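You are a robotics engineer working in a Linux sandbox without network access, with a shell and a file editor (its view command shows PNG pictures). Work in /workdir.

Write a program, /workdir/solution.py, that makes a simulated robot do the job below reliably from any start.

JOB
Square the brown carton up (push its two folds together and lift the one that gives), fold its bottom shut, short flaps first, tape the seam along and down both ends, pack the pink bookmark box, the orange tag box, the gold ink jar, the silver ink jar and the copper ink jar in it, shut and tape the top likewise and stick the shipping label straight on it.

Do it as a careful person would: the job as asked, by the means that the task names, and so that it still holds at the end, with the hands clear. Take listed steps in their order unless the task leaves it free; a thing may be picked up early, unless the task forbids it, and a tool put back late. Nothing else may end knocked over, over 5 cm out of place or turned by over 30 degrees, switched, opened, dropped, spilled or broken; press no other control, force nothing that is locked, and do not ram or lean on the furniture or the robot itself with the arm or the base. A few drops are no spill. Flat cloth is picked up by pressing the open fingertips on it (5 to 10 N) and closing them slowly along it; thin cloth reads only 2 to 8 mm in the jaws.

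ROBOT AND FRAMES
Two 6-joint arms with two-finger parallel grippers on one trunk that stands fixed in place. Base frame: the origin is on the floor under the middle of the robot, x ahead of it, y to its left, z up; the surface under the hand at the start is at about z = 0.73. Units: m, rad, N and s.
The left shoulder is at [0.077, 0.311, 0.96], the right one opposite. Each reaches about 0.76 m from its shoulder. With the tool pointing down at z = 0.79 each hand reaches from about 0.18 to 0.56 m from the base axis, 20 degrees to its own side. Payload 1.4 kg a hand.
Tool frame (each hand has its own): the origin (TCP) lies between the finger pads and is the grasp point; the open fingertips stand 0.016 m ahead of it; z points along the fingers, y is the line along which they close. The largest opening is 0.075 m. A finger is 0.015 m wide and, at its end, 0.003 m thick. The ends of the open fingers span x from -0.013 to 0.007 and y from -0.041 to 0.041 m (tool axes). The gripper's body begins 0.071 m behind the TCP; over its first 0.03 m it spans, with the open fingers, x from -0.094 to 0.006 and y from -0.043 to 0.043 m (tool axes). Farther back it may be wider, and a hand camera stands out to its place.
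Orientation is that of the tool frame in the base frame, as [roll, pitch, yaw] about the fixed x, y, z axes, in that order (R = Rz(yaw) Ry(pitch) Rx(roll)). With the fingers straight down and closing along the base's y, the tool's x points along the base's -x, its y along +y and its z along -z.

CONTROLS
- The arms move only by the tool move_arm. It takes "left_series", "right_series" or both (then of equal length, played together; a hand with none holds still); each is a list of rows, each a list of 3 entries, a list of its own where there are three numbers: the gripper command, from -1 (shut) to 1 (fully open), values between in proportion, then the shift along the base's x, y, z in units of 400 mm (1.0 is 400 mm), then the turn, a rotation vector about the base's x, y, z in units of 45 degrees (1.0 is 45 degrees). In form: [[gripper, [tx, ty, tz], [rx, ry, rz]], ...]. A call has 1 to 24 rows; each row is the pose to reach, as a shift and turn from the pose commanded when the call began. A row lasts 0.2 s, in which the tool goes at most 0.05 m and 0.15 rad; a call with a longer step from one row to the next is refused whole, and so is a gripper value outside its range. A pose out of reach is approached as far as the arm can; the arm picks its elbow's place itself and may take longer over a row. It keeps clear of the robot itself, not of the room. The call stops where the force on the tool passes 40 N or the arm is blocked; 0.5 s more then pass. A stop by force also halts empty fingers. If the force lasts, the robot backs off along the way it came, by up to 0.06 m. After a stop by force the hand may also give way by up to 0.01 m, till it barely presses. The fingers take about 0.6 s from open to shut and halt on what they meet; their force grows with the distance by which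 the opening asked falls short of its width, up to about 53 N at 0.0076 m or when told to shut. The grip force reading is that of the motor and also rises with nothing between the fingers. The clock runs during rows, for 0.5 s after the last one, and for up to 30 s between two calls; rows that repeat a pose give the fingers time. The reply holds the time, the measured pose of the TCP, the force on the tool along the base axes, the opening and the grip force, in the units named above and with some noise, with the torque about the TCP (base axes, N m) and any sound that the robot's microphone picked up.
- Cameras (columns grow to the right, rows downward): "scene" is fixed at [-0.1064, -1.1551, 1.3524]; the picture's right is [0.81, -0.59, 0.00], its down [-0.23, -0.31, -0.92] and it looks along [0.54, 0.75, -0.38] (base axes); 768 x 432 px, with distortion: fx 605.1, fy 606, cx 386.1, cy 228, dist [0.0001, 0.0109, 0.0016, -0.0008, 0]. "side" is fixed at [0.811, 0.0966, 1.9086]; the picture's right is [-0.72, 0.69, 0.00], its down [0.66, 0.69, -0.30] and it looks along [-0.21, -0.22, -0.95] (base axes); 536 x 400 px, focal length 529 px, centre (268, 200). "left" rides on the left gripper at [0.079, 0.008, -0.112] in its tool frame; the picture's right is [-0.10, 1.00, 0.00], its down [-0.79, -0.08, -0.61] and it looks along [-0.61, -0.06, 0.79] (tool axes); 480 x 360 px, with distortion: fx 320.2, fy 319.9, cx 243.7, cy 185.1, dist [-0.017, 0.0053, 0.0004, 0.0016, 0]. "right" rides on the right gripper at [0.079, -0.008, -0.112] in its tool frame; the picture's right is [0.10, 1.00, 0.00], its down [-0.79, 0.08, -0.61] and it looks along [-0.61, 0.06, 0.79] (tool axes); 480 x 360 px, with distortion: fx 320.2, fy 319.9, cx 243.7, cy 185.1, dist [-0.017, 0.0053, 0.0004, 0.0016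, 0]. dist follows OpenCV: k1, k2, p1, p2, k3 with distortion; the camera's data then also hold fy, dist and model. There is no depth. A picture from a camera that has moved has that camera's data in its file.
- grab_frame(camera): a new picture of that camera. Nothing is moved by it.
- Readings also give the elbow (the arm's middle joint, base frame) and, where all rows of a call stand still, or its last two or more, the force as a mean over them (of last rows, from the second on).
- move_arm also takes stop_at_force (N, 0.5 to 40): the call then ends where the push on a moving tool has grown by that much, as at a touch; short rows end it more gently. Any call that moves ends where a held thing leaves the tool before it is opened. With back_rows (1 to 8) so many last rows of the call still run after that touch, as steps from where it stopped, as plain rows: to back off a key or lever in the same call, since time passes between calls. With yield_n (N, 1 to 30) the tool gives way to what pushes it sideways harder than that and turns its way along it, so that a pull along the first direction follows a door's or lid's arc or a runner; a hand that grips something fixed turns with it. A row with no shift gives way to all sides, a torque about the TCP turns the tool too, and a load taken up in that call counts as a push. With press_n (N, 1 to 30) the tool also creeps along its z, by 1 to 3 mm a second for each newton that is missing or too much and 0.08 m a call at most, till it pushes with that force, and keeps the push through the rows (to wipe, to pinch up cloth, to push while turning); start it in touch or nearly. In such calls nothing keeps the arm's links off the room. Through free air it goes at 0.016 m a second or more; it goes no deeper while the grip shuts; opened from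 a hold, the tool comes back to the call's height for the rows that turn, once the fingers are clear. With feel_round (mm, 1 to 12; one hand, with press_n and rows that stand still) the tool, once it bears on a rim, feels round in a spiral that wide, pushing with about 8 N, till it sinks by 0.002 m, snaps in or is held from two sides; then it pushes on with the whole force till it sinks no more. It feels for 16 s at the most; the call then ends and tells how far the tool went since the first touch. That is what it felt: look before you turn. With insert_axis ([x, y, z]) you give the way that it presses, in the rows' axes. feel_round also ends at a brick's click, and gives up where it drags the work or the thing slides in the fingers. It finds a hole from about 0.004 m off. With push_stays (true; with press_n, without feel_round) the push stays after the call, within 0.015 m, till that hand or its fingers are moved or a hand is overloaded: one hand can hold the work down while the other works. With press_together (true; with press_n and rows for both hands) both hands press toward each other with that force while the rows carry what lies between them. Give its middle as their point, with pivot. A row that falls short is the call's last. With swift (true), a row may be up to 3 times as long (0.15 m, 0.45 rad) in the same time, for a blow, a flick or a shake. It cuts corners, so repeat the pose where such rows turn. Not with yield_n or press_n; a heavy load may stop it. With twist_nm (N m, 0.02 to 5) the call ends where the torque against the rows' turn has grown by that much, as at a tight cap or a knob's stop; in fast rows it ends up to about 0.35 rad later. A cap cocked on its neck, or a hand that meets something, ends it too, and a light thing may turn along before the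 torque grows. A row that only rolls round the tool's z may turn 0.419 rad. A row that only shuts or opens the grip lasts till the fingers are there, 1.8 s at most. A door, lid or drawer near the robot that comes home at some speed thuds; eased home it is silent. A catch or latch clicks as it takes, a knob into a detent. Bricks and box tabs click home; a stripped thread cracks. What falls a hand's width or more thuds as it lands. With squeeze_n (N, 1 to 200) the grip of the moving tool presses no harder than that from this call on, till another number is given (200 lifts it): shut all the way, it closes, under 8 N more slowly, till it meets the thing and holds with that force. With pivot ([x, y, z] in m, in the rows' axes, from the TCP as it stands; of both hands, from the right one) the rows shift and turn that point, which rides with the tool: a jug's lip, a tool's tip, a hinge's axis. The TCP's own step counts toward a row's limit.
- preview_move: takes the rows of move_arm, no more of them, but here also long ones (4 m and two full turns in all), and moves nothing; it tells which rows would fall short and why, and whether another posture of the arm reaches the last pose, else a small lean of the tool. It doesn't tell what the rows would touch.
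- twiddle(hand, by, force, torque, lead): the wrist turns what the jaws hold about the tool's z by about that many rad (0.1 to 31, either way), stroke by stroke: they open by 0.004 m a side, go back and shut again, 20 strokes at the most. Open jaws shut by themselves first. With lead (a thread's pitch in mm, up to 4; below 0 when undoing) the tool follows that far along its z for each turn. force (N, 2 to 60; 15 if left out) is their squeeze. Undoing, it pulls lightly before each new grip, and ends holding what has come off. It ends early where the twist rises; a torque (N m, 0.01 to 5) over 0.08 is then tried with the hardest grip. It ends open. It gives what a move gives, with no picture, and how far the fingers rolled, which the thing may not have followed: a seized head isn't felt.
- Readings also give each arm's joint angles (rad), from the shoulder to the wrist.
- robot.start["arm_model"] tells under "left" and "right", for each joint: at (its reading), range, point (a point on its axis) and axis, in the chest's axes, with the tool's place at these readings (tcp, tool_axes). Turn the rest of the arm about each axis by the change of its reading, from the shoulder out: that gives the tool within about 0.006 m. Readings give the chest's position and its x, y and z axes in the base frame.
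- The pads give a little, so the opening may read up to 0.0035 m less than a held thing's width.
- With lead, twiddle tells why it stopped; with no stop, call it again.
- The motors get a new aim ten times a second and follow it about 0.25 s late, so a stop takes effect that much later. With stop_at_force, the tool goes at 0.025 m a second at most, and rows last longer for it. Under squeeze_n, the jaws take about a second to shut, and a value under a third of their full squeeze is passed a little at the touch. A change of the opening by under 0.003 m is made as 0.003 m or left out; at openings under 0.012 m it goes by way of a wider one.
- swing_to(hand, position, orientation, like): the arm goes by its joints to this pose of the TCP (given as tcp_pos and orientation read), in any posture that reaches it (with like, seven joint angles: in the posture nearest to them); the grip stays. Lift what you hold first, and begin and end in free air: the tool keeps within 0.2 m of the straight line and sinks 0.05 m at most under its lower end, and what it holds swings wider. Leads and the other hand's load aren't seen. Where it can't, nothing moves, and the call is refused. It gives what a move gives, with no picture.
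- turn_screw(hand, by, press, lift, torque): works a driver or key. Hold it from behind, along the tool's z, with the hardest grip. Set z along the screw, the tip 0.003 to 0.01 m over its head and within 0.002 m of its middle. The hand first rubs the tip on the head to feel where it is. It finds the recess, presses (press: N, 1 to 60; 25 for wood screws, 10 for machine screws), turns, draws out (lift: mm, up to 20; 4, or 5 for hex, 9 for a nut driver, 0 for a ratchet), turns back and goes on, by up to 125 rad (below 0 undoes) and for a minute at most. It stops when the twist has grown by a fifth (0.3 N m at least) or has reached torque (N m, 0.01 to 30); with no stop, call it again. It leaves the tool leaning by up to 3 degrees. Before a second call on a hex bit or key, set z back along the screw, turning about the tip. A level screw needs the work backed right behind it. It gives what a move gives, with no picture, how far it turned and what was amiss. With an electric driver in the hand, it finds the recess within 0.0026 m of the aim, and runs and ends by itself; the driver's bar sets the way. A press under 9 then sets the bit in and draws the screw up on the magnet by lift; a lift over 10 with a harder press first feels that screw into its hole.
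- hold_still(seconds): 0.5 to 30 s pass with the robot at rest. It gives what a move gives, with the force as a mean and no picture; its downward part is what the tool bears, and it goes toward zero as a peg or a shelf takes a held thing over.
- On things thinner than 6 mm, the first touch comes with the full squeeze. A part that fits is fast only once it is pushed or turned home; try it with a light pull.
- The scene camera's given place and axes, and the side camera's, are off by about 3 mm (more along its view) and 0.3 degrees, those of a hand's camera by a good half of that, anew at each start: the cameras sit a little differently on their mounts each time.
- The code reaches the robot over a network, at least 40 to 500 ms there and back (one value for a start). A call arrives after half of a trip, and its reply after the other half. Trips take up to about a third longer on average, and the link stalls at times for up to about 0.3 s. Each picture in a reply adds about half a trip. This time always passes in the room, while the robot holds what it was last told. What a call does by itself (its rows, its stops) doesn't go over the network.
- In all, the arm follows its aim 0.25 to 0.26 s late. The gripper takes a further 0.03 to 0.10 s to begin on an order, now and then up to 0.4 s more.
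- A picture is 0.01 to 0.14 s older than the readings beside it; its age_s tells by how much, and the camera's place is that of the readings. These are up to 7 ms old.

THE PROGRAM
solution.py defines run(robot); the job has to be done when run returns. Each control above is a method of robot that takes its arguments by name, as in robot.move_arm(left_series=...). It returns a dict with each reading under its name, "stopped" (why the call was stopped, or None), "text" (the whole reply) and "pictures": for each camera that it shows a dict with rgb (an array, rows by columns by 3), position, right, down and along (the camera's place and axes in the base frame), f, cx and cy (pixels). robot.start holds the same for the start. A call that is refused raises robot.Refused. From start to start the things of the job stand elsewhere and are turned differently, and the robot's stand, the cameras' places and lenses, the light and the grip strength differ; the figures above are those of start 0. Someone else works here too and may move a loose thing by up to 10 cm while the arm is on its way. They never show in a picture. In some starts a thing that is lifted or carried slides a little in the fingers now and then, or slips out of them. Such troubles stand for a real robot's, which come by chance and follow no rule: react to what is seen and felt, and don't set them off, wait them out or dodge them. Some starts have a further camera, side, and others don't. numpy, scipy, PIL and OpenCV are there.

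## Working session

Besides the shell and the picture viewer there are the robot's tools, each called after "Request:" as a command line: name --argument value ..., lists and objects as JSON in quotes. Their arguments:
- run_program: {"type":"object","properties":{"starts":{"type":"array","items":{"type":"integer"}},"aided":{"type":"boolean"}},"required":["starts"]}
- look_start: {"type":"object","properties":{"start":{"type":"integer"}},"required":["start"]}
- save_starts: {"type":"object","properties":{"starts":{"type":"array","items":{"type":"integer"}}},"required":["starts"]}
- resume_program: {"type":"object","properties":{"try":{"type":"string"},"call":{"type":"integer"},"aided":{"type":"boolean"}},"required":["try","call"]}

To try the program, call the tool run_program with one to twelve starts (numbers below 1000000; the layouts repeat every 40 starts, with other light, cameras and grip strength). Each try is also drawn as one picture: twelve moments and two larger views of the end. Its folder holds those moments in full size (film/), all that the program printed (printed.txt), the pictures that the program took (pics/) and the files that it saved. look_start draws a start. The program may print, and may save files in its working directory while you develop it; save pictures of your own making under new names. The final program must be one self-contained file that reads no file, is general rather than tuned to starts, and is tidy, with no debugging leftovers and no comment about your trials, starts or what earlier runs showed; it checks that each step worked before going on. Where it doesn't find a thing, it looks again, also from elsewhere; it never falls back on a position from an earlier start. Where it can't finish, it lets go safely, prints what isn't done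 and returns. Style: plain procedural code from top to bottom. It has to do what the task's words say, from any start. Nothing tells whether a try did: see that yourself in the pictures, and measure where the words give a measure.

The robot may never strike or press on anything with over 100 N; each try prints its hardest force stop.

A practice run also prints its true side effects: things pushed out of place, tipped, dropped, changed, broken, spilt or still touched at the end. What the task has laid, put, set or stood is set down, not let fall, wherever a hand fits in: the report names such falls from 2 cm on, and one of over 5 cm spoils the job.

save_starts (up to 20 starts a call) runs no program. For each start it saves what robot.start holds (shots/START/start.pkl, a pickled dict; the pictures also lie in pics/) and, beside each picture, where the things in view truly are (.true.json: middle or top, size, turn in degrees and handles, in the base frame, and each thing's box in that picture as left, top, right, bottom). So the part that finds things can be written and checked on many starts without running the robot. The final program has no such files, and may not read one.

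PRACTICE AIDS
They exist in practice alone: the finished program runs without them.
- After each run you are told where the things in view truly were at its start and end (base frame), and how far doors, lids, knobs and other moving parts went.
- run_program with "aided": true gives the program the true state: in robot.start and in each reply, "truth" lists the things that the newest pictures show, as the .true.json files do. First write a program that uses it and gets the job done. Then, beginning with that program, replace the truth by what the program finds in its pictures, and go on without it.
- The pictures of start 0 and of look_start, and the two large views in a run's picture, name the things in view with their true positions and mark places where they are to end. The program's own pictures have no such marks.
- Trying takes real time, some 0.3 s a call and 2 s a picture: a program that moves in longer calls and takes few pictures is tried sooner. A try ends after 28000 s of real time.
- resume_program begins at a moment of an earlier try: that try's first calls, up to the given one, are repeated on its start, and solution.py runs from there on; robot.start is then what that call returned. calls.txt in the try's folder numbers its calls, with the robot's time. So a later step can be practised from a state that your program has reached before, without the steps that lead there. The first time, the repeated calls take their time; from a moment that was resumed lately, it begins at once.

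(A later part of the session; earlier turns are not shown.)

```bash
cd /workdir && cat src/base.py
```

```text
import numpy as np
import cv2
from scipy.ndimage import map_coordinates
from scipy.optimize import least_squares
from scipy.spatial.transform import Rotation

S = {}
HANDS = ('left', 'right')
OTHER = {'left': 'right', 'right': 'left'}
EX, EY, EZ = np.eye(3)
TABLE = 0.73
LOW = np.array([-2.58, -1.535, 0.035, -1.535, -1.535, -2.059])
HIGH = np.array([2.58, 2.059, 3.05, 1.535, 1.535, 2.059])
DRAG = np.radians([0.42, 1.0, 1.0, 1.0, 1.1, 0.85])
STIFF = np.array([80.0, 80.0, 80.0, 10.0, 10.0, 10.0])
TIP = np.array([0.001, 0.0, 0.016])
TIP_CORNERS = np.array([[x, y, 0.016] for x in (-0.004, 0.007) for y in (-0.002, 0.002)])


class Trouble(Exception):
    pass


# ---------------------------------------------------------------- geometry

def vec(*a):
    return np.array(a, float)


def unit(v):
    v = np.asarray(v, float)
    return v / np.linalg.norm(v)


def heading(deg):
    return vec(np.cos(np.radians(deg)), np.sin(np.radians(deg)), 0)


def bearing(v):
    return np.degrees(np.arctan2(v[1], v[0]))


def wrap(deg, period=360):
    return (deg + period / 2) % period - period / 2


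def from_rotvec(v):
    a = np.sqrt(v[0] * v[0] + v[1] * v[1] + v[2] * v[2])
    if a < 1e-12:
        return np.eye(3)
    K = np.array([[0, -v[2], v[1]], [v[2], 0, -v[0]], [-v[1], v[0], 0]]) / a
    return np.eye(3) + np.sin(a) * K + (1 - np.cos(a)) * K @ K


def rot(axis, deg):
    return from_rotvec(unit(axis) * np.radians(deg))


def turns(axis, a):
    """Rotations about base axis number axis, for an array of angles."""
    M, i, j = np.zeros(np.shape(a) + (3, 3)), (axis + 1) % 3, (axis + 2) % 3
    M[..., axis, axis] = 1
    M[..., i, i] = M[..., j, j] = np.cos(a)
    M[..., j, i], M[..., i, j] = np.sin(a), -np.sin(a)
    return M


def rotvec(R):
    return Rotation.from_matrix(R).as_rotvec()


def cross(a, b):
    return vec(a[1] * b[2] - a[2] * b[1], a[2] * b[0] - a[0] * b[2], a[0] * b[1] - a[1] * b[0])


def frame(z, x):
    z = unit(z)
    x = unit(np.asarray(x, float) - z * np.dot(x, z))
    return np.stack([x, cross(z, x), z], 1)


def between(a, b, t):
    return a[0] + (b[0] - a[0]) * t, from_rotvec(rotvec(b[1] @ a[1].T) * t) @ a[1]


def shifted(a, by):
    return a[0] + by, a[1]


def within(outer, inner):
    return outer[0] + outer[1] @ inner[0], outer[1] @ inner[1]


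def tip_at(p, R, tip=TIP):
    return np.asarray(p, float) - R @ tip, R


def touching(p, R, into):
    """The tool pose whose shut fingertips just meet a surface at p, pressing along into."""
    ahead = ((TIP_CORNERS - TIP) @ (into @ R)[..., None]).max(-2)
    return p - ahead * into - R @ TIP, R


# ---------------------------------------------------------------- the arms' model

def shoulder(hand):
    return vec(0.06, 0.3 if hand == 'left' else -0.3, 0.96)


def links(hand, q):
    """Elbow, wrist and tool pose of the nominal arm at these joint angles."""
    turn, upper, lower = turns(2, q[..., 0]), q[..., 1, None], q[..., 1, None] + q[..., 2, None] - 0.2402
    ahead = turn[..., 0]
    elbow = shoulder(hand) + (0.02 + 0.264 * np.sin(upper)) * ahead + 0.264 * np.cos(upper) * EZ
    wrist = elbow + 0.2522 * (np.sin(lower) * ahead + np.cos(lower) * EZ)
    link = turn @ turns(1, q[..., 1] + q[..., 2] + q[..., 3] - np.pi / 2)
    R = (link @ turns(2, q[..., 4]) @ turns(0, q[..., 5]))[..., ::-1] * vec(-1, 1, 1)
    return elbow, wrist, wrist + 0.074 * link[..., 0] + 0.1663 * R[..., 2] + 0.044 * R[..., 0], R


def forward(hand, q):
    return links(hand, q)[2:]


def inverse(hand, p, R):
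    """The joint angles of the nominal arm for a tool pose; the elbow comes out beyond straight where it is too far."""
    x, z = R[..., 0], R[..., 2]
    w = p - 0.1663 * z - 0.044 * x - shoulder(hand)
    q1 = np.arctan2(w[..., 1], w[..., 0])
    turn = turns(2, q1)
    q5 = np.arcsin(np.clip((z * turn[..., 1]).sum(-1), -1, 1))
    pitch = (np.arctan2(-z[..., 2], (z * turn[..., 0]).sum(-1)) + 2) % (2 * np.pi) - 2
    link = turn @ turns(1, pitch) @ turns(2, q5)
    q6 = np.arctan2((x * link[..., 1]).sum(-1), -(x * link[..., 2]).sum(-1))
    r, h = np.hypot(w[..., 0], w[..., 1]) - 0.02 - 0.074 * np.cos(pitch), w[..., 2] + 0.074 * np.sin(pitch)
    c = (r * r + h * h - 0.264 ** 2 - 0.2522 ** 2) / (2 * 0.264 * 0.2522)
    bend = np.where(c < 1, np.arccos(np.clip(c, -1, 1)), 1 - c)
    q2 = np.arctan2(r, h) - np.arctan2(0.2522 * np.sin(bend), 0.264 + 0.2522 * np.cos(bend))
    q3 = bend + 0.2402
    return np.stack([q1, q2, q3, pitch - (q2 + q3 - np.pi / 2), q5, q6], -1)


def true_pose(hand, q, fault=None):
    """Where the tool really is at these joint readings, given the arm's joint offsets and the shift and tilt of its base."""
    fault = S['fault'][hand] if fault is None else fault
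    p, R = forward(hand, q + fault[:6])
    B = from_rotvec(vec(fault[9], fault[10], 0))
    return shoulder(hand) + (p - shoulder(hand)) @ B.T + fault[6:9], B @ R


def joints(hand, p, R):
    """The joint readings that bring the tool to a true pose."""
    fault = S['fault'][hand]
    B = from_rotvec(vec(-fault[9], -fault[10], 0))
    return inverse(hand, shoulder(hand) + (p - fault[6:9] - shoulder(hand)) @ B.T, B @ R) - fault[:6]


def strain(hand, q, force, point):
    """How far the soft joints must be led for a point of the tool to push with this force."""
    p, R = forward(hand, q + np.vstack([np.zeros(6), np.eye(6) * 1e-4]))
    tips = p + R @ point
    return (tips[1:] - tips[0]) @ force / 1e-4 / STIFF


def sag(hand, q, push):
    return strain(hand, q, push, S['point'][hand]) + strain(hand, q, S['load'][hand][3] * EZ, S['load'][hand][:3])


def lead(hand, at, force, point=TIP):
    """How far the tool's aim must lie beyond a pose for a point of it to push with this force."""
    q = joints(hand, *at)
    return np.linalg.norm(forward(hand, q + strain(hand, q, force, point))[0] - forward(hand, q)[0])


def slack(q):
    """How far the joints stay from their ends (rad); below 0 they are out of range."""
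    return np.minimum(np.minimum(q - LOW, HIGH - q).min(-1), q[..., 2] - 0.45)


def room(hand, p, R):
    return slack(joints(hand, p, R))


def read_pose(hand, reply=None):
    r = reply or S['last']
    return vec(*r[hand + '_tcp_pos']), Rotation.from_euler('xyz', r[hand + '_orientation']).as_matrix()


def read_joints(hand):
    return inverse(hand, *read_pose(hand))


def pose(hand):
    return true_pose(hand, read_joints(hand))


def goal(hand):
    return true_pose(hand, S['want'][hand])


def tip(hand):
    p, R = pose(hand)
    return p + R @ S['point'][hand]


def lag(hand):
    p, R = goal(hand)
    return np.linalg.norm(tip(hand) - p - R @ S['point'][hand])


def width(hand):
    return S['last'][hand + '_gripper_width']


# ---------------------------------------------------------------- moving

def begin(robot):
    S.update(robot=robot, last=robot.start, things={}, at={}, maybe=[], taken={}, packed=[], attempt=0, heard='', cast={}, nudge={}, fixed=[name for name in robot.start['pictures'] if name not in HANDS])
    for key in ('aim', 'want'):
        S[key] = {h: read_joints(h) for h in HANDS}
    for key, n in (('fault', 11), ('way', 6), ('trim', 6), ('push', 3), ('load', 4), ('held', (0, 4))):
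        S[key] = {h: np.zeros(n) for h in HANDS}
    S['grip'] = {h: 1.0 for h in HANDS}
    S['point'] = {h: TIP for h in HANDS}


def steps(a, b, step, turn):
    return max(1, int(np.ceil(max(np.linalg.norm(b[0] - a[0]) / step, np.linalg.norm(rotvec(b[1] @ a[1].T)) / turn))))


def play(plan, **options):
    """Runs equally long lists of (joint angles, push) for one hand or both, leading each joint by its friction and load."""
    aims = {}
    for h, path in plan.items():
        if min(slack(q) for q, _ in path) < min(0.02, slack(S['want'][h]) - 0.03):
            raise Trouble('a pose is out of the %s arm\'s reach' % h)
    for h, path in plan.items():
        aims[h] = [forward(h, S['aim'][h])]
        for q, push in path:
            S['way'][h] = np.clip(S['way'][h] + (q - S['want'][h]) / 0.005, -1, 1)
            S['trim'][h] = S['trim'][h] * np.exp(-np.abs(q - S['want'][h]).max() / 0.6)
            more = DRAG * S['way'][h] + S['trim'][h] + sag(h, q, push)
            aims[h].append(forward(h, np.clip(q + more, np.maximum(LOW + 0.01, vec(-9, -9, 0.3, -9, -9, -9)), HIGH - 0.01)))
            S['want'][h], S['push'][h] = q, push
    rows = []
    for i in range(len(path)):
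        n = max(steps(a[i], a[i + 1], 0.049, 0.147) for a in aims.values())
        rows += [{h: between(a[i], a[i + 1], (k + 1) / n) for h, a in aims.items()} for k in range(n)]
    for i in range(0, len(rows), 24):
        series = {}
        for h in plan:
            p0, R0 = forward(h, S['aim'][h])
            series[h + '_series'] = [[float(S['grip'][h]), ((row[h][0] - p0) / 0.4).tolist(), (rotvec(row[h][1] @ R0.T) / (np.pi / 4)).tolist()]
                                     for row in rows[i:i + 24]]
            S['aim'][h] = inverse(h, *rows[i:i + 24][-1][h])
        reply = S['last'] = S['robot'].move_arm(**series, **options)
        trace(reply, plan)
        S['heard'] += str(reply.get('heard'))
        if reply['stopped'] or 'out of reach' in reply['text']:
            take_stock(plan, reply['stopped'])
            return False
    return True


def take_stock(moved, stopped):
    """After a call has ended early. A stop takes the lead off both arms, so the one that stood by has to press down anew."""
    for hand in HANDS:
        q = read_joints(hand)
        if stopped:
            S['aim'][hand] = q
        elif hand in moved:
            S['aim'][hand] = q + DRAG * np.sign(S['aim'][hand] - q) + sag(hand, q, S['push'][hand])
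        if hand in moved:
            S['want'][hand] = q
            for key in ('way', 'trim', 'push'):
                S[key][hand] = S[key][hand] * 0
    for hand in HANDS:
        if stopped and S['push'][hand].any():
            S['push'][hand] = S['push'][hand] * EZ
            stay(hand)
    S['last']['stopped'] = stopped


def move(step=0.03, turn=0.12, rest=1, options=None, **ways):
    """Moves one hand or both along straight lines through lists of (place, axes) or (place, axes, push); two lists go together."""
    count, plan = max(len(w) for w in ways.values()), {h: [] for h in ways}
    for h, way in ways.items():
        way = [goal(h) + (S['push'][h],)] + list(way) + [way[-1]] * (count - len(way))
        for i in range(count):
            way[i + 1] = (tuple(way[i + 1]) + way[i][2:])[:3]
        ways[h] = way
    for i in range(count):
        n = max(max(steps(w[i], w[i + 1], step, turn), int(np.ceil(np.linalg.norm(w[i + 1][2] - w[i][2]) / 2))) for w in ways.values())
        for h, w in ways.items():
            plan[h] += [(joints(h, *between(w[i], w[i + 1], t)), w[i][2] + (w[i + 1][2] - w[i][2]) * t) for t in np.arange(1, n + 1) / n]
    return play({h: path + path[-1:] * rest for h, path in plan.items()}, **(options or {}))


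def go(hand, *poses, **kw):
    return move(**{hand: poses}, **kw)


def must(done, what):
    if not done:
        raise Trouble(what)


def push(**forces):
    return move(**{h: [goal(h) + (f,)] for h, f in forces.items()})


def press(hand, at, force):
    """Presses down at a pose with as much of a force as the soft arm gives without taking itself for blocked."""
    force = min(force, force * 0.075 / (lead(hand, at, -force * EZ, S['point'][hand]) + 1e-9))
    must(any(go(hand, at + (-share * force * EZ,), step=0.01) for share in (1, 0.7)), 'the %s hand cannot press there' % hand)


def stay(*hands, rows=2, **options):
    return play({h: [(S['want'][h], S['push'][h])] * rows for h in hands}, **options)


def settle(*hands, tol=0.0015, tries=3):
    """Leads the joints of hands in free air on till they stand where they are wanted."""
    for _ in range(tries):
        off = [h for h in hands if lag(h) > tol]
        if not off:
            return
        for h in off:
            miss = S['want'][h] - read_joints(h)
            miss[np.abs(miss) < 0.002] = 0
            way = S['way'][h]
            S['trim'][h] = np.clip(S['trim'][h] + 0.8 * miss * np.abs(way), -0.12, 0.12)
            S['way'][h] = np.where(miss == 0, way, np.sign(miss) * np.where(way * miss > 0, 1, 0.7))
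        stay(*off)


def open_to(hand, opening):
    """Sets the opening that the fingers take with the next move."""
    S['grip'][hand] = np.clip(opening / 0.0375 - 1, -1, 1)


def grip(hand, opening, rows=3, **options):
    open_to(hand, opening)
    stay(hand, rows=rows, **options)
    return width(hand)


# ---------------------------------------------------------------- planning

def box(middle, axes, half):
    return np.asarray(middle, float), axes, np.asarray(half, float)


def obstacles(*but):
    """The table, the robot's trunk and the known things as boxes, without those named."""
    fixed = [box([0.7, 0, TABLE - 0.2], np.eye(3), [0.55, 2, 0.2]), box([-0.12, 0, 0.59], np.eye(3), [0.3, 0.42, 0.3]),
             box([-0.19, 0, 0.9], np.eye(3), [0.3, 0.35, 0.1])]
    return fixed + [b for name, boxes in S['things'].items() if name not in but for b in boxes]


def hand_shape(hand, opening=None):
    """Balls that cover a hand and what it holds: tool x, y, z, radius and the gap that each should keep."""
    half = ((S['grip'][hand] + 1) * 0.0375 if opening is None else opening) / 2
    balls = []
    for d in np.arange(0.012, 0.088, 0.005):
        thick = 0.002 + 0.176 * d + 0.18 * max(0, d - 0.025)
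        balls += [[x, y, 0.016 - d, 0, 0.13 * d] for x in (0.007, -0.004 - 0.9 * d) for y in (-half - thick, half + thick)]
    balls += [[0.002 - 0.45 * d, side * (half + 0.36 * d - 0.012), 0.016 - d, 0.01, 0.008] for d in (0.05, 0.072) for side in (-1, 1)]
    balls += [[x, y, -0.086, 0.016, 0.012] for x in (-0.08, -0.056, -0.032, -0.008) for y in (-0.03, 0, 0.03)]
    balls += [[0.079, 0, -0.115, 0.02, 0.012], [0.05, 0, -0.125, 0.01, 0.012], [0.02, 0, -0.13, 0.012, 0.012]]
    balls += [[-0.044, 0, z, 0.036, 0.015] for z in (-0.125, -0.166, -0.2)]
    return np.vstack([balls, np.c_[S['held'][hand], np.full(len(S['held'][hand]), 0.012)]])


def arm_balls(hand, q, shape):
    """The middles of the balls of a hand and its arm at joint readings q, with their radii and gaps."""
    p, R = true_pose(hand, q)
    q = q + S['fault'][hand][:6]
    elbow, wrist = links(hand, q)[:2]
    link = turns(2, q[..., 0]) @ turns(1, q[..., 1] + q[..., 2] + q[..., 3] - np.pi / 2)
    motor = [wrist + link @ vec(x, 0, z) for x, z in ((0.074, 0.052), (0.074, 0.084), (0.035, 0.03))]
    arm = np.stack(motor + [wrist + (elbow - wrist) * t for t in (0, 0.25, 0.5, 0.75, 1)] + [elbow + (shoulder(hand) - elbow) * t for t in (0.2, 0.4)], -2)
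    middles = np.concatenate([p[..., None, :] + shape[:, :3] @ R.swapaxes(-1, -2), arm], -2)
    return middles, np.r_[shape[:, 3], [0.033] * 3, [0.045] * 4, [0.06, 0.06, 0.05]], np.r_[shape[:, 4], [0.02] * 10]


def gaps(middles, boxes):
    """The distance of points from the nearest box; below 0 inside."""
    flat = middles.reshape(-1, 3).astype(np.float32)
    best = np.full(len(flat), np.inf, np.float32)
    for middle, axes, half in boxes:
        d = np.abs(flat @ axes.astype(np.float32) - (middle @ axes).astype(np.float32)) - half.astype(np.float32)
        outside = np.maximum(d, 0)
        best = np.minimum(best, np.sqrt(np.einsum('ij,ij->i', outside, outside)) + np.minimum(np.maximum(np.maximum(d[:, 0], d[:, 1]), d[:, 2]), 0))
    return best.reshape(middles.shape[:-1])


def apart(middles, hand, q):
    """The distance of points from an arm that stands at q."""
    others, radii, _ = arm_balls(hand, q, hand_shape(hand))
    keep = np.r_[np.arange(0, 64, 7), np.arange(64, len(radii))]
    d = np.sqrt(np.maximum((middles ** 2).sum(-1)[..., None] - 2 * middles @ others[keep].T + (others[keep] ** 2).sum(-1), 0))
    return (d - np.maximum(radii[keep], 0.012)).min(-1)


def crowding(hand, q, other):
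    """The least distance from the axis of one hand to that of the other arm; the robot stops where it falls to about 0.12."""
    lines = []
    for h, angles in ((hand, q), (OTHER[hand], other)):
        elbow, wrist, p, R = links(h, angles)
        lines.append([np.stack([p, p + R @ vec(-0.044, 0, -0.086), p + R @ vec(-0.044, 0, -0.166)], -2)[..., None, :],
                      np.stack([elbow + (end - elbow) * t for end in (wrist, shoulder(h)) for t in np.arange(0, 0.9, 0.2)], -2)[..., None, :, :]])
    return np.minimum(*[np.linalg.norm(a[0] - b[1], axis=-1).min((-2, -1)) for a, b in (lines, lines[::-1])])


def give(hand, p, R, force):
    """About how far the soft wrist gives when the tool pushes with a force."""
    lever = p - links(hand, joints(hand, p, R))[1]
    return np.linalg.norm(np.cross(lever, force), axis=-1) * np.linalg.norm(lever, axis=-1) / STIFF[3]


def tool_axes():
    """Orientations of the tool all over the lower half of the sphere."""
    if 'axes' not in S:
        S['axes'] = np.array([rot(heading(az + 90), -tilt) @ frame(-EZ, heading(spin))
                              for tilt in range(0, 91, 10) for az in np.linspace(0, 360, int(24 * np.sin(np.radians(tilt))) + 1, endpoint=False)
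                              for spin in range(0, 360, 20)])
    return S['axes']


def pose_costs(hand, p, R, boxes, other=None, opening=None, soft=()):
    """What speaks against each of many tool poses: joints near their ends, boxes and the other arm too near.
    The fingers' ends may touch the soft boxes."""
    q = joints(hand, p, R)
    free = slack(q)
    cost, ok = np.full(len(q), np.inf), free > 0.08
    if ok.any():
        middles, radii, gap = arm_balls(hand, q[ok], hand_shape(hand, opening))
        d = gaps(middles, boxes)
        if len(soft):
            d[:, 12:] = np.minimum(d[:, 12:], gaps(middles[:, 12:], soft) + 0.003)
        wrist = np.linalg.norm((middles[:, -7] - shoulder(hand))[:, :2], axis=1)
        cost[ok] = (np.maximum(0.45 - free[ok], 0) / 0.25) ** 2 + (np.maximum(0.16 - wrist, 0) / 0.03) ** 2
        cost[ok] += (np.maximum(0.16 - np.linalg.norm(middles[:, 64:86] - shoulder(hand), axis=-1).min(-1), 0) / 0.02) ** 2
        if other is not None:
            d = np.minimum(d, apart(middles, OTHER[hand], other) - 0.01)
            cost[ok] += (np.maximum(0.16 - crowding(hand, q[ok], other), 0) / 0.01) ** 2
        clear = ((d - radii) / gap).min(-1)
        cost[ok] += (np.maximum(1.3 - clear, 0) / 0.6) ** 2 + (np.maximum(0.5 - clear, 0) / 0.12) ** 2
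    return cost


def touches(at, into, **more):
    """A stage at which the shut fingertips meet a surface."""
    return dict(poses=touching(at, tool_axes(), into), opening=0, **more)


def pinches(at, normal, opening, **more):
    """A stage at which the fingers close along a normal."""
    first = frame(cross(normal, vec(0.3, 0.2, 1)), normal)[:, [1, 0, 2]] * vec(-1, 1, 1)
    R = np.array([rot(normal, a) @ first * flip for a in range(0, 360, 5) for flip in (vec(1, 1, 1), vec(-1, -1, 1))])
    return dict(poses=(np.tile(at, (len(R), 1)), R), opening=opening, **more)


def plan(hand, stages):
    """Picks a tool pose for each stage, so that the hand keeps clear and turns little.
    A stage holds poses, opening and boxes, and perhaps soft (boxes), other (the other arm's joints),
    off (a shift that the tool must be able to make), force (with which it is to push) and extra (a cost for each pose)."""
    layers = []
    for stage in stages:
        p, R = stage['poses']
        cost = (give(hand, p, R, stage.get('force', np.zeros(3))) / 0.02) ** 2 + stage.get('extra', 0)
        for at in [p] + ([p + stage['off']] if 'off' in stage else []):
            cost = cost + pose_costs(hand, at, R, stage['boxes'], stage.get('other'), stage['opening'], stage.get('soft', ()))
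        keep = np.argsort(cost)[:500]
        keep = keep[cost[keep] < 60]
        if not len(keep):
            return None, np.inf
        total, came = cost[keep], None
        if layers:
            before, sofar, _ = layers[-1]
            swing = np.arccos(np.clip((R[keep].reshape(-1, 9) @ before[1].reshape(-1, 9).T - 1) / 2, -1, 1))
            options = sofar + (swing / 0.5) ** 2 + 0.6 * swing + 100 * (swing > 0.9)
            came, total = options.argmin(1), total + options.min(1)
        layers.append(((p[keep], R[keep]), total, came))
    k, poses = layers[-1][1].argmin(), []
    cost = layers[-1][1][k]
    for (p, R), _, came in layers[::-1]:
        poses.insert(0, (p[k], R[k]))
        k = k if came is None else came[k]
    return poses, cost


def easiest(hand, ways, boxes, opening=None):
    """Of (extra cost, list of poses), the list that the arm can follow most easily, with its cost."""
    p, R = [np.array([at[i] for _, way in ways for at in way]) for i in (0, 1)]
    costs = pose_costs(hand, p, R, boxes, None, opening).reshape(len(ways), -1).max(1) + [extra for extra, _ in ways]
    return ways[costs.argmin()][1], costs.min()


def joint_line(corners, step):
    path = [corners[0][None]]
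    for a, b in zip(corners, corners[1:]):
        n = int(np.abs(b - a).max() / step) + 1
        path.append(a + (b - a) * np.arange(1, n + 1)[:, None] / n)
    return np.vstack(path)


def travel(hand, target, roughly=False):
    """Takes a hand by its joints to a pose, on a way that keeps clear of the things and of the other arm.
    Where the robot will not go the whole way, it tries another; roughly, it is content with as far as it got."""
    for k in range(3):
        if play({hand: [(q, np.zeros(3)) for q in free_way(hand, joints(hand, *target), k)]}) or roughly:
            return
        must(not S['last']['stopped'], 'the %s arm was stopped on its way' % hand)
    raise Trouble('the %s arm does not get where it should' % hand)


def free_way(hand, q1, seed):
    """Joint angles that lead to q1 clear of everything; with seed 0, the straight way is among those tried."""
    boxes, shape = obstacles(), hand_shape(hand)
    shape = np.vstack([shape, np.r_[TIP, 0.008, 0]])

    def clearance(q):
        (middles, radii, _), other = arm_balls(hand, q, shape), S['want'][OTHER[hand]]
        return np.minimum((np.minimum(gaps(middles, boxes), apart(middles, OTHER[hand], other) - 0.01) - radii).min(-1), crowding(hand, q, other) - 0.125)

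    q0 = S['want'][hand]
    ends = np.maximum(clearance(np.array([q0, q1])), 0.004)
    ways, chance = [[q0, q1]][seed:], np.random.default_rng(seed)
    for k in range(80 * seed, 300):
        lift = [vec(0, -chance.uniform(0, 0.25 + k / 300), 0, 0, 0, 0) + chance.normal(0, 0.04 + k / 900, 6) for _ in range(2)]
        t = chance.uniform(0, 0.4, 2) * (k % 2)
        ways.append([q0, q0 + (q1 - q0) * t[0] + lift[0], q1 + (q0 - q1) * t[1] + lift[1], q1])
    best = -np.inf, None
    for way in sorted(ways, key=lambda w: np.linalg.norm(np.diff(w, axis=0), axis=1).sum()):
        q = joint_line(way, 0.04)[1:]
        if slack(q).min() < min(0.08, slack(q0), slack(q1)):
            continue
        need = np.minimum(0.03, np.minimum(ends[0] - 0.003 + 0.06 * np.abs(q - q0).max(1), ends[1] - 0.003 + 0.06 * np.abs(q - q1).max(1)))
        best = max(best, ((clearance(q) - need).min(), way), key=lambda b: b[0])
        if best[0] >= 0:
            break
    log('travel', hand, round(best[0], 3), ends.round(3))
    if best[0] < -0.02:
        raise Trouble('the %s arm finds no free way' % hand)
    return list(joint_line(best[1], 0.1)[1:]) + [q1]


def let_off(hand):
    """Notes that a hand holds nothing."""
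    S['held'][hand], S['load'][hand] = np.zeros((0, 4)), np.zeros(4)
    S['taken'].pop(hand, None)


def withdraw(hand, by, step=0.03):
    """Shifts the fingertips, leaning the tool as far as the arm needs to get there."""
    p, R = goal(hand)
    axis = cross(p - shoulder(hand), EZ)
    poses = [tip_at(p + R @ TIP + by, rot(axis, lean) @ R) for lean in (0, 6, -6, 12, -12, 18, 26, 34)]
    return go(hand, max(poses, key=lambda pose: min(room(hand, *pose), 0.15)) + (np.zeros(3),), step=step)


def park(hand):
    way = heading(10 if hand == 'left' else -25)
    travel(hand, tip_at(shoulder(hand) + 0.33 * way + 0.03 * EZ, frame(0.5 * way - EZ, -way)))
    if lag(hand) > 0.018:
        log('resync', hand, lag(hand))
        take_stock([hand], None)


def camera_mount(hand):
    """The hand camera's place and its axes (right, down, along) in the tool frame."""
    s = 1 if hand == 'left' else -1
    right, along = vec(-0.10 * s, 1, 0), unit(vec(-0.61, -0.06 * s, 0.79))
    right = unit(right - along * (right @ along))
    return vec(0.079, 0.008 * s, -0.112), np.stack([right, cross(along, right), along], 1)


def aim_camera(hand, target, toward, distance):
    """Brings a hand's camera to look at a target, as nearly along toward as the arm allows."""
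    at, axes = camera_mount(hand)
    sight = unit(axes @ vec(0, -0.22, 1))
    R = np.concatenate([tool_axes()] * 3)
    far = distance * np.repeat([1, 0.85, 1.2], len(tool_axes()))
    p = target - far[:, None] * (R @ sight) - R @ at
    cost = pose_costs(hand, p, R, obstacles(), S['want'][OTHER[hand]], 0.075) + 12 * (1 - R @ sight @ unit(toward)) + np.abs(far / distance - 1) * 2
    i = cost.argmin()
    log('aim', hand, cost[i].round(1), (R[i] @ sight).round(2), far[i])
    travel(hand, (p[i], R[i]), roughly=True)
```

```bash
cd /workdir && cat src/turn.py src/flaps.py src/carton.py
```

```text
# ---------------------------------------------------------------- turning the carton over

def lay_down():
    """Clasps the standing carton between the two hands' fingertips and lifts it, so that it swings onto its far wall."""
    c, (place, yaw) = S['carton'], bench()
    place, yaw, along = place - 0.03 * EY, yaw - 9, seam(c, 0)[1]
    spot = c['axes'].T @ (0.042 * cross(along, EZ) - 0.022 * EZ)
    turn = wrap(yaw - bearing(along), 180)
    start, end = c['middle'] + c['axes'] @ spot, place + rot(EZ, turn) @ rot(along, -90) @ c['axes'] @ spot
    states = []
    for tipped, share, lift in ((0, 0, 0), (25, 0, 0), (50, 0, 0.006), (105, 0.5, 0.03), (105, 1, 0.03), (90, 1, 0)):
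        s = on_table(moved(c, rot(EZ, turn * share) @ rot(along, -tipped)))
        states.append((moved(s, by=(start + (end - start) * share - s['middle'] - s['axes'] @ spot) * vec(1, 1, 0) + lift * EZ), rot(EZ, turn * share) @ along))
    ways, sides = {}, {'left': 1, 'right': -1}
    for hand, side in sides.items():
        S['grip'][hand] = -1
        stages = [touches(s['middle'] + s['axes'] @ spot - side * (LONG / 2 + CARD) * line, side * line, boxes=obstacles('carton'), soft=plates(s), force=6 * line)
                  for s, line in states]
        for i in (0, -1):
            stages[i]['off'] = -0.03 * side * states[i][1]
        ways[hand], cost = plan(hand, stages)
        log('clasp', hand, 'cost %.1f' % cost)
        must(ways[hand], 'the %s hand cannot clasp the carton' % hand)

    def at(i, gap=0.0, force=0):
        return {h: [shifted(ways[h][i], -gap * side * states[i][1]) + (force * side * states[i][1],)] for h, side in sides.items()}

    for hand, way in at(0, 0.025).items():
        travel(hand, way[0][:2])
    settle(*HANDS, tries=1)
    must(see_carton() < 0.012, 'the carton was moved')
    S['maybe'] = [states[i][0] for i in (0, 3, 5)]
    move(**at(0, 0.002), step=0.01, rest=0)
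    for i in range(len(states)):
        move(**at(i, 0, 9), step=0.01, turn=0.08, rest=8 if i == 2 else 1)
    move(**at(-1))
    move(**at(-1, 0.03), step=0.015)
    note_carton(states[-1][0])
    must(max(map(lag, HANDS)) < 0.025, 'a hand is caught on the carton')


def swinging(c, axis, angle, place, yaw):
    """States of a carton that is lifted, tipped about a level axis, turned by yaw and set down at a place."""
    def state(share, lift):
        s = on_table(moved(c, rot(EZ, yaw * share ** 1.5) @ rot(axis, angle * min(1, 1.15 * share))))
        return moved(s, by=(place - c['middle']) * vec(1, 1, 0) * share + lift * EZ)

    count = int(max(abs(angle), abs(yaw)) / 20) + 2
    return [c] + [state(i / count, 0.018) for i in range(count + 1)] + [state(1, 0)]


def flap_holds(hand, states, flaps):
    """The easiest way to take the carton through its states by one of these flaps: cost and tool poses, the first and last off the flap."""
    best, c, boxes = (np.inf, None), states[0], obstacles('carton')
    for k in flaps:
        at, reach, normal = flap_frame(c, k)
        spots = [at + reach * (FLAP - 0.018) + hinge(c, k)[1] * side for side in (-0.025, 0, 0.025)]
        p, R = [np.concatenate(part) for part in zip(*[pinches(spot, normal, 0)['poses'] for spot in spots])]
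        off = p + 0.05 * reach - 0.02 * R[..., 2]
        cost = sum(pose_costs(hand, at, R, boxes + plates(c), None, 0.035) for at in (p, off)) + 100 * (R[..., 2] @ reach > -0.3)
        p, off, R, cost = p[cost < 20], off[cost < 20], R[cost < 20], cost[cost < 20]
        way = [(s['middle'] + (at - c['middle']) @ c['axes'] @ s['axes'].T, s['axes'] @ c['axes'].T @ R)
               for s, at in [(c, off)] + [(s, p) for s in states] + [(states[-1], off)]]
        if len(cost):
            cost = cost + np.max([pose_costs(hand, p, R, boxes) for p, R in way], 0)
            i = cost.argmin()
            best = min(best, (cost[i], [(p[i], R[i]) for p, R in way]), key=lambda b: b[0])
    return best


def take_round(choices, flaps):
    """Takes the carton by a flap through the easiest of several (extra cost, list of states)."""
    (cost, way), extra, states = min(((flap_holds('right', states, flaps), extra, states) for extra, states in choices), key=lambda b: b[0][0] + b[1])
    log('round', 'cost %.1f' % cost, [i for i, s in enumerate(choices) if s[1] is states])
    must(cost < 60, 'no flap of the carton is within reach')
    open_to('right', 0.035)
    travel('right', way[0])
    settle('right', tries=1)
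    go('right', way[1], step=0.008)
    must(grip('right', 0, rows=4, squeeze_n=15) > 0.001, 'the fingers missed the flap')
    S['maybe'] = states[::3]
    must(go('right', *way[2:-2], step=0.02, turn=0.1) and width('right') > 0.001, 'the carton slipped from the fingers')
    go('right', shifted(way[-2], -0.003 * EZ), step=0.006)
    grip('right', 0.035, squeeze_n=200)
    go('right', way[-1], step=0.02)
    note_carton(states[-1])


def stand(end, leeway=1.0):
    """Brings the carton to stand at its working place with this end up."""
    (place, yaw), flaps = bench(), range(4 * end, 4 * end + 4)
    for k in range(7):
        view_carton()
        c = S['carton']
        out, turn = hinge(c, 4 * end)[3], wrap(yaw - bearing(c['axes'][:, 0]), 180)
        if out[2] < -0.5:
            lay_down()
        elif out[2] < 0.5 and c['opened'] < 76:
            square_up()
        elif out[2] < 0.5:
            choices = [(0, swinging(c, cross(out, EZ), 90, place, spin)) for spin in range(-150, -80, 10)]
            take_round(choices + [(12 + 8 * k, swinging(c, EX, 0, place - 0.03 * EY, wrap(yaw - 100 - bearing(out))))], flaps)
        elif max(abs(turn) / 5, np.linalg.norm((c['middle'] - place)[:2]) / 0.015) < leeway + 0.15 * max(k - 2, 0):
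            return
        elif S['packed'] or c['flaps'][flaps].max() > 25:
            slide(vec(*place[:2], bearing(c['axes'][:, 0]) + turn), [(0, (LONG / 2 + CARD) * EX, 0), (3, (WIDE / 2 + CARD) * EY, 0)], c['middle'][2] + 0.015, 6.5)
        else:
            take_round([(0, swinging(c, EX, 0, place, turn))], flaps)
    raise Trouble('the carton does not come to stand where it should')


# ---------------------------------------------------------------- folding the flaps

def bent(c, flaps, angle):
    angles = c['flaps'].copy()
    angles[list(flaps)] = angle
    return dict(c, flaps=angles)


def squared(c, k):
    """The carton once it is square, the wall of flap k having kept its middle."""
    s = dict(c, opened=90.0)
    return moved(s, by=hinge(c, k)[0] - hinge(s, k)[0])


def tuck_way(hand, c, k, steps, sweep):
    """The easiest way to take flap k between the fingers and fold it through steps of flap angle, hand angle and opening.
    Gives the poses, the first two of which lead to the flap, and the point of the outer finger that bears on it."""
    s, other = squared(c, k), S['want'][OTHER[hand]]
    at, reach, normal = flap_frame(s, k, 0)
    axis, along = cross(normal, reach), hinge(s, k)[1]
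    spots = [0.054 * reach + along * side for side in np.linspace(-1, 1, 9) * (0.052 if k % 2 else 0.08)]
    p0, R0 = [np.concatenate(part) for part in zip(*[pinches(spot, normal, 0)['poses'] for spot in spots])]
    keep = R0[..., 2] @ reach < -0.3
    p0, R0 = p0[keep], R0[keep]
    corner = np.where(R0[..., 0] @ reach < 0, 0.007, -0.004)[:, None] * EX + 0.016 * EZ
    ahead = (R0 @ corner[..., None])[..., 0]
    now = rot(EZ, bearing(hinge(c, k)[1]) - bearing(along)) @ rot(axis, c['flaps'][k])
    way = [(at + (p0 - ahead + back * (0.04 * reach - 0.015 * R0[..., 2])) @ now.T, now @ R0) for back in (1, 0)]
    costs = [pose_costs(hand, p, R, obstacles('carton') + plates(c), other, 0.04) for p, R in way]
    for flap, angle, opening in steps:
        p = at + (p0 + CARD / 2 * normal) @ rot(axis, flap).T - (ahead + opening / 2 * normal) @ rot(axis, angle).T
        way.append((p, rot(axis, angle) @ R0))
        rest = [b for i, b in enumerate(plates(s)) if i != 4 + k]
        costs.append(pose_costs(hand, *way[-1], obstacles('carton'), other, opening, soft=rest))
    costs.append(pose_costs(hand, *way[-1], obstacles('carton') + sweep, None, opening))
    i = (np.max(costs, 0) + 0.1 * np.sum(costs, 0)).argmin()
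    log('tuck', k, 'cost %.1f' % np.array(costs)[:, i].max(), np.array(costs)[:, i].round(0))
    return [(p[i], R[i]) for p, R in way], corner[i], np.sign(R0[i][:, 1] @ normal) * EY


def tuck(hand, k, last, sweep=()):
    """Bends a flap in between the fingers, then opens them and pushes it on to its last angle with the outer one."""
    c, most = S['carton'], 68 if k in (0, 2) else 57
    held = [(a, a, CARD) for a in np.linspace(c['flaps'][k], most, 5)]
    pushed = [(a, a - back, opening) for a, back, opening in zip(np.linspace(most, 84 if k % 2 else 77, 5)[1:], (8, 22, 38, 55), (0.012, 0.019, 0.027, 0.035))]
    pushed += [((85 + last) / 2, 20, 0.035), (last, 15, 0.035)] if k % 2 else [(last, 12, 0.035)]
    (near, start, *way), corner, outer = tuck_way(hand, c, k, held + pushed, list(sweep))
    open_to(hand, 0.04)
    travel(hand, near)
    settle(hand, tries=1)
    go(hand, start, step=0.01)
    must(grip(hand, 0, rows=4, squeeze_n=40) > 0.001, 'the fingers missed the flap')
    must(go(hand, way[0] + (-(3 if k % 2 else 5.5) * EZ,), *way[1:5], turn=0.08), 'the flap does not fold')
    note_carton(bent(c, [k], max(c['flaps'][k], 30)))
    for (angle, _, opening), pose in zip(pushed, way[5:]):
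        open_to(hand, opening)
        S['point'][hand] = corner + opening / 2 * outer
        # A short flap that is still steep is only pressed down, as the empty carton would slide away from a push.
        steep = k % 2 and angle < 85
        go(hand, shifted(pose, -0.004 * steep * EZ) + (-(4 if k % 2 else 6) / np.sin(np.radians(angle)) * EZ,), step=0.01, turn=0.08, rest=0)
        settle(hand, tol=0.004, tries=0 if steep else 2)
    must(np.linalg.norm(tip(hand) - pose[0] - pose[1] @ S['point'][hand]) < 0.018, 'the flap does not fold')
    note_carton(bent(squared(c, k), [k], last))
    return way[-2]


def leave_flap(hand, k, above):
    S['trim'][hand] *= 0
    out = hinge(S['carton'], k)[2]
    go(hand, shifted(above, 0.004 * EZ) + (0 * EZ,), shifted(above, 0.03 * EZ + 0.005 * out), step=0.008)
    S['point'][hand] = TIP
    withdraw(hand, (hinge(S['carton'], k)[0][2] + 0.1 - tip(hand)[2]) * EZ + 0.01 * out)
    note_carton(bent(S['carton'], [k], 0.55 * S['carton']['flaps'][k] - 5))


def crease(k):
    """Pushes a short flap into the carton and pinches it against its wall, so that it stays down."""
    c = S['carton']
    at, along, out, end = hinge(c, k)
    p, R = [np.concatenate(part) for part in zip(*[pinches(at + along * side, out, 0)['poses'] for side in np.arange(-0.045, 0.046, 0.015)])]
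    p, R = p[R[..., 2] @ end < -0.7] - 0.016 * R[R[..., 2] @ end < -0.7][..., 2], R[R[..., 2] @ end < -0.7]
    steps = [(0.07, 0.008, 0.075), (0.025, 0.008, 0.075), (0, 0.016, 0.075), (-0.032, 0.02, 0.075), (-0.032, 0.012, 0.045), (-0.032, 0.004, 0.02), (-0.032, 0.003, 0.006)]
    boxes = obstacles('carton') + [b for i, b in enumerate(plates(c)) if i not in (4 + k, k % 4)]
    costs = [pose_costs('right', p + height * end - inward * out, R, boxes, None, opening) for height, inward, opening in steps]
    i = (np.max(costs, 0) + 0.1 * np.sum(costs, 0)).argmin()
    log('crease', k, 'cost %.1f' % np.array(costs)[:, i].max(), np.array(costs)[:, i].round(0))
    way = [(p[i] + height * end - inward * out, R[i]) for height, inward, _ in steps]
    open_to('right', 0.075)
    travel('right', way[0])
    settle('right', tries=1)
    S['point']['right'] = vec(0.001, -0.038 * np.sign(R[i][:, 1] @ out), 0.016)
    go('right', way[1], way[2] + (-3 * EZ,), way[3] + (-4 * EZ,), step=0.01)
    for j in (4, 5, 6):
        open_to('right', steps[j][2])
        go('right', way[j] + (-2 * EZ,), step=0.005, rest=2)
    for j in (5, 4, 3):
        open_to('right', steps[j][2])
        go('right', way[j], step=0.005)
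    go('right', way[2] + (0 * EZ,), way[1], step=0.006)
    go('right', way[0])
    S['point']['right'] = TIP
    note_carton(bent(c, [k], 88))


def seam(c, end):
    """The middle of the shut end's outer face and the direction along it, away from the left arm."""
    u = c['axes'][:, 0]
    return (hinge(c, 4 * end)[0] + hinge(c, 4 * end + 2)[0]) / 2 + CARD / 2 * EZ, u * np.sign(u @ (c['middle'] - shoulder('left')))


def press_pose(end, height, back=0.075):
    """The left hand over the near end of the seam, a finger on either side of it."""
    middle, along = seam(S['carton'], end)
    return tip_at(middle - back * along + height * EZ, frame(along - EZ, -EZ), FACE)


def press_flaps(end):
    """The left hand's open fingers, one on each long flap, press both shut and stay there."""
    across, bias = cross(EZ, seam(S['carton'], end)[1]), np.zeros(3)
    open_to('left', 0.075)
    travel('left', shifted(press_pose(end, 0.075), -0.006 * across))
    settle('left', tries=2)
    S['point']['left'] = FACE
    for height, aside, opening, force in ((0.048, -0.006, 0.075, 0), (0.03, 0.005, 0.075, 1.5), (0.018, 0.01, 0.068, 3.5), (0.008, 0.008, 0.058, 5.5),
                                          (0, 0.004, 0.05, 8), (0, 0.004, 0.05, 13)):
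        open_to('left', opening)
        p, R = shifted(press_pose(end, height), aside * across)
        press('left', (p + bias, R), force)
        miss = p + R @ FACE - tip('left')
        bias = np.clip(bias + 0.6 * miss, -0.015, 0.015) * vec(1, 1, 0)
        log('   press', height, (-1000 * miss @ shaft(S['carton'])[0]).round(0))
    must(np.linalg.norm(miss) < 0.028 and miss[2] > -0.008, 'the long flaps do not go down')
    note_carton(bent(S['carton'], range(4 * end, 4 * end + 4), 90))


def bear(hand, spots, force, others, sweep=()):
    """Presses down on the easiest of some spots of the carton, clear of the other arm at these joint angles."""
    p, R = [np.concatenate(part) for part in zip(*[touching(spot, tool_axes(), -EZ) for spot in spots])]
    boxes = obstacles('carton') + list(sweep)
    cost = np.max([pose_costs(hand, p, R, boxes, q, 0, plates(S['carton'])) for q in others], 0) + 3 * (1 + R[:, 2, 2]) ** 2
    cost += pose_costs(hand, p + 0.04 * EZ, R, boxes) + (give(hand, p, R, force * EZ) / 0.05) ** 2
    hold = p[cost.argmin()], R[cost.argmin()]
    log('bear', hand, 'cost %.1f' % cost.min())
    S['point'][hand], S['grip'][hand] = TIP, -1
    travel(hand, shifted(hold, 0.035 * EZ))
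    settle(hand, tries=1)
    go(hand, shifted(hold, 0.004 * EZ), step=0.01, rest=0)
    press(hand, hold, force)
    return hold


def lift_off(hand, by=0.03 * EZ):
    go(hand, shifted(goal(hand), by) + (0 * EZ,), step=0.01)
    S['point'][hand] = TIP


def sweep_of(k):
    return [plates(bent(S['carton'], [k], a))[4 + k] for a in (0, 20, 35, 50, 65, 80)]


def hold_short_flap(k, sweep):
    """The right hand folds a short flap and keeps it down, clear of a long flap's sweep. Gives the pose by which it can leave."""
    c = S['carton']
    if c['flaps'][k] > 58:
        at, reach, _ = flap_frame(c, k, 92)
        return bear('right', [at + 0.05 * reach + side * hinge(c, k)[1] for side in (-0.045, -0.03, 0.03, 0.045)], 3, [S['want']['left']], sweep)
    above = tuck('right', k, 98, sweep)
    S['trim']['right'] *= 0
    stay('right')
    return above


def fold_flaps(end):
    """The near short flap is creased so that it stays down; the right hand holds the far one, then the first long one, while the left folds on."""
    c = S['carton']
    along = seam(c, end)[1]
    across = cross(EZ, along)
    near, far = sorted((4 * end + 1, 4 * end + 3), key=lambda k: hinge(c, k)[0] @ along)
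    second, first = sorted((4 * end, 4 * end + 2), key=lambda k: hinge(c, k)[0] @ across)
    if c['flaps'][[first, second]].max() < 25:
        if c['flaps'][near] < 45:
            leave_flap('right', near, tuck('right', near, 120))
            see_carton()
        if S['carton']['flaps'][near] < 84:
            crease(near)
            stand(end, 1.4)
        mark('creased')
        above = hold_short_flap(far, sweep_of(first))
        see_carton()
    if c['flaps'][first] < 38:
        above_first = tuck('left', first, 86)
        if S['push']['right'].any():
            leave_flap('right', far, above)
        note_carton(bent(S['carton'], [near, far], 90))
        see_carton()
        middle, along = seam(S['carton'], end)
        bear('right', [middle + s * along + (0.031 if end else 0.036) * cross(EZ, along) for s in (0.03, 0.055, 0.08)], 10,
             [S['want']['left'], joints('left', *press_pose(end, 0.075))], sweep_of(second))
        leave_flap('left', first, above_first)
        note_carton(bent(S['carton'], [first], 90))
        see_carton()
        mark('first')
    if c['flaps'][second] < 38:
        leave_flap('left', second, tuck('left', second, 86))
        see_carton()
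    press_flaps(end)
    if S['push']['right'].any():
        lift_off('right')
    see_carton([first, second])
    must(S['carton']['flaps'][[first, second]].min() > 45, 'a long flap is still up')
    note_carton(bent(S['carton'], [first, second], 90))


# ---------------------------------------------------------------- the carton's model

LONG, WIDE, TALL, CARD, FLAP = 0.22, 0.15, 0.101, 0.0035, 0.0763


def carton(middle, axes, opened, flaps):
    """Axes: along the long walls, across them, bottom to top. Flaps: four at the bottom, four at the top, in degrees inward."""
    return {'middle': np.asarray(middle, float), 'axes': axes, 'opened': float(opened), 'flaps': np.asarray(flaps, float)}


def folds(c):
    """The middles of the four folds; wall k runs from fold k to the next, and walls 0 and 2 are the long ones."""
    u, v, _ = c['axes'].T
    half = WIDE / 2 * (np.sin(np.radians(c['opened'])) * v - np.cos(np.radians(c['opened'])) * u)
    return c['middle'] + np.array([-LONG / 2 * u - half, LONG / 2 * u - half, LONG / 2 * u + half, -LONG / 2 * u + half])


def hinge(c, k):
    """Middle of the hinge of flap k, with the directions along it, out of the wall and out of the carton's end."""
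    a, b = folds(c)[[k % 4, (k + 1) % 4]]
    along, end = unit(b - a), c['axes'][:, 2] * (1 if k > 3 else -1)
    out = cross(along, c['axes'][:, 2])
    return (a + b) / 2 + out * CARD / 2 + end * (0.047 if k % 2 else 0.051), along, out, end


def flap_frame(c, k, angle=None):
    """The hinge of flap k, the direction from it to the flap's edge and the flap's outer normal."""
    at, _, out, end = hinge(c, k)
    a = np.radians(c['flaps'][k] if angle is None else angle)
    return at, np.cos(a) * end - np.sin(a) * out, np.cos(a) * out + np.sin(a) * end


def plates(c):
    """The four walls and the eight flaps as boxes."""
    walls, flaps = [], []
    for k in range(8):
        at, along, out, end = hinge(c, k)
        _, reach, normal = flap_frame(c, k)
        half = (WIDE if k % 2 else LONG) / 2
        flaps.append(box(at + reach * FLAP / 2, np.stack([along, reach, normal], 1), [half - 0.003, FLAP / 2, CARD / 2]))
        if k < 4:
            walls.append(box(at - end * ((at - c['middle']) @ end), np.stack([along, end, out], 1), [half, TALL / 2, CARD / 2]))
    return walls + flaps


def moved(c, turn=np.eye(3), about=None, by=0):
    about = c['middle'] if about is None else about
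    return dict(c, middle=about + turn @ (c['middle'] - about) + by, axes=turn @ c['axes'])


def reopened(c, opened):
    """The lying carton opened to another angle, the wall on the table staying where it is."""
    s = dict(c, opened=float(opened))
    return moved(s, by=folds(c)[0] - folds(s)[0])


def corners(boxes):
    signs = np.array([[x, y, z] for x in (-1, 1) for y in (-1, 1) for z in (-1, 1)])
    return np.vstack([middle + (signs * half) @ axes.T for middle, axes, half in boxes])


def on_table(c):
    return moved(c, by=(TABLE - corners(plates(c))[:, 2].min()) * EZ)


def bench():
    """The carton's working place, on the table and clear of the tray, and the turn of its long walls that suits both arms there."""
    place = vec(max(np.clip(S['edge'] + 0.16, 0.43, 0.445), S['edge'] + 0.065), min(-0.2, corners(S['things']['tray'])[:, 1].min() - 0.155), 0)
    return place, bearing(place - shoulder('right')) - 59


def note_carton(c):
    S['carton'], S['things']['carton'] = c, plates(c)
```

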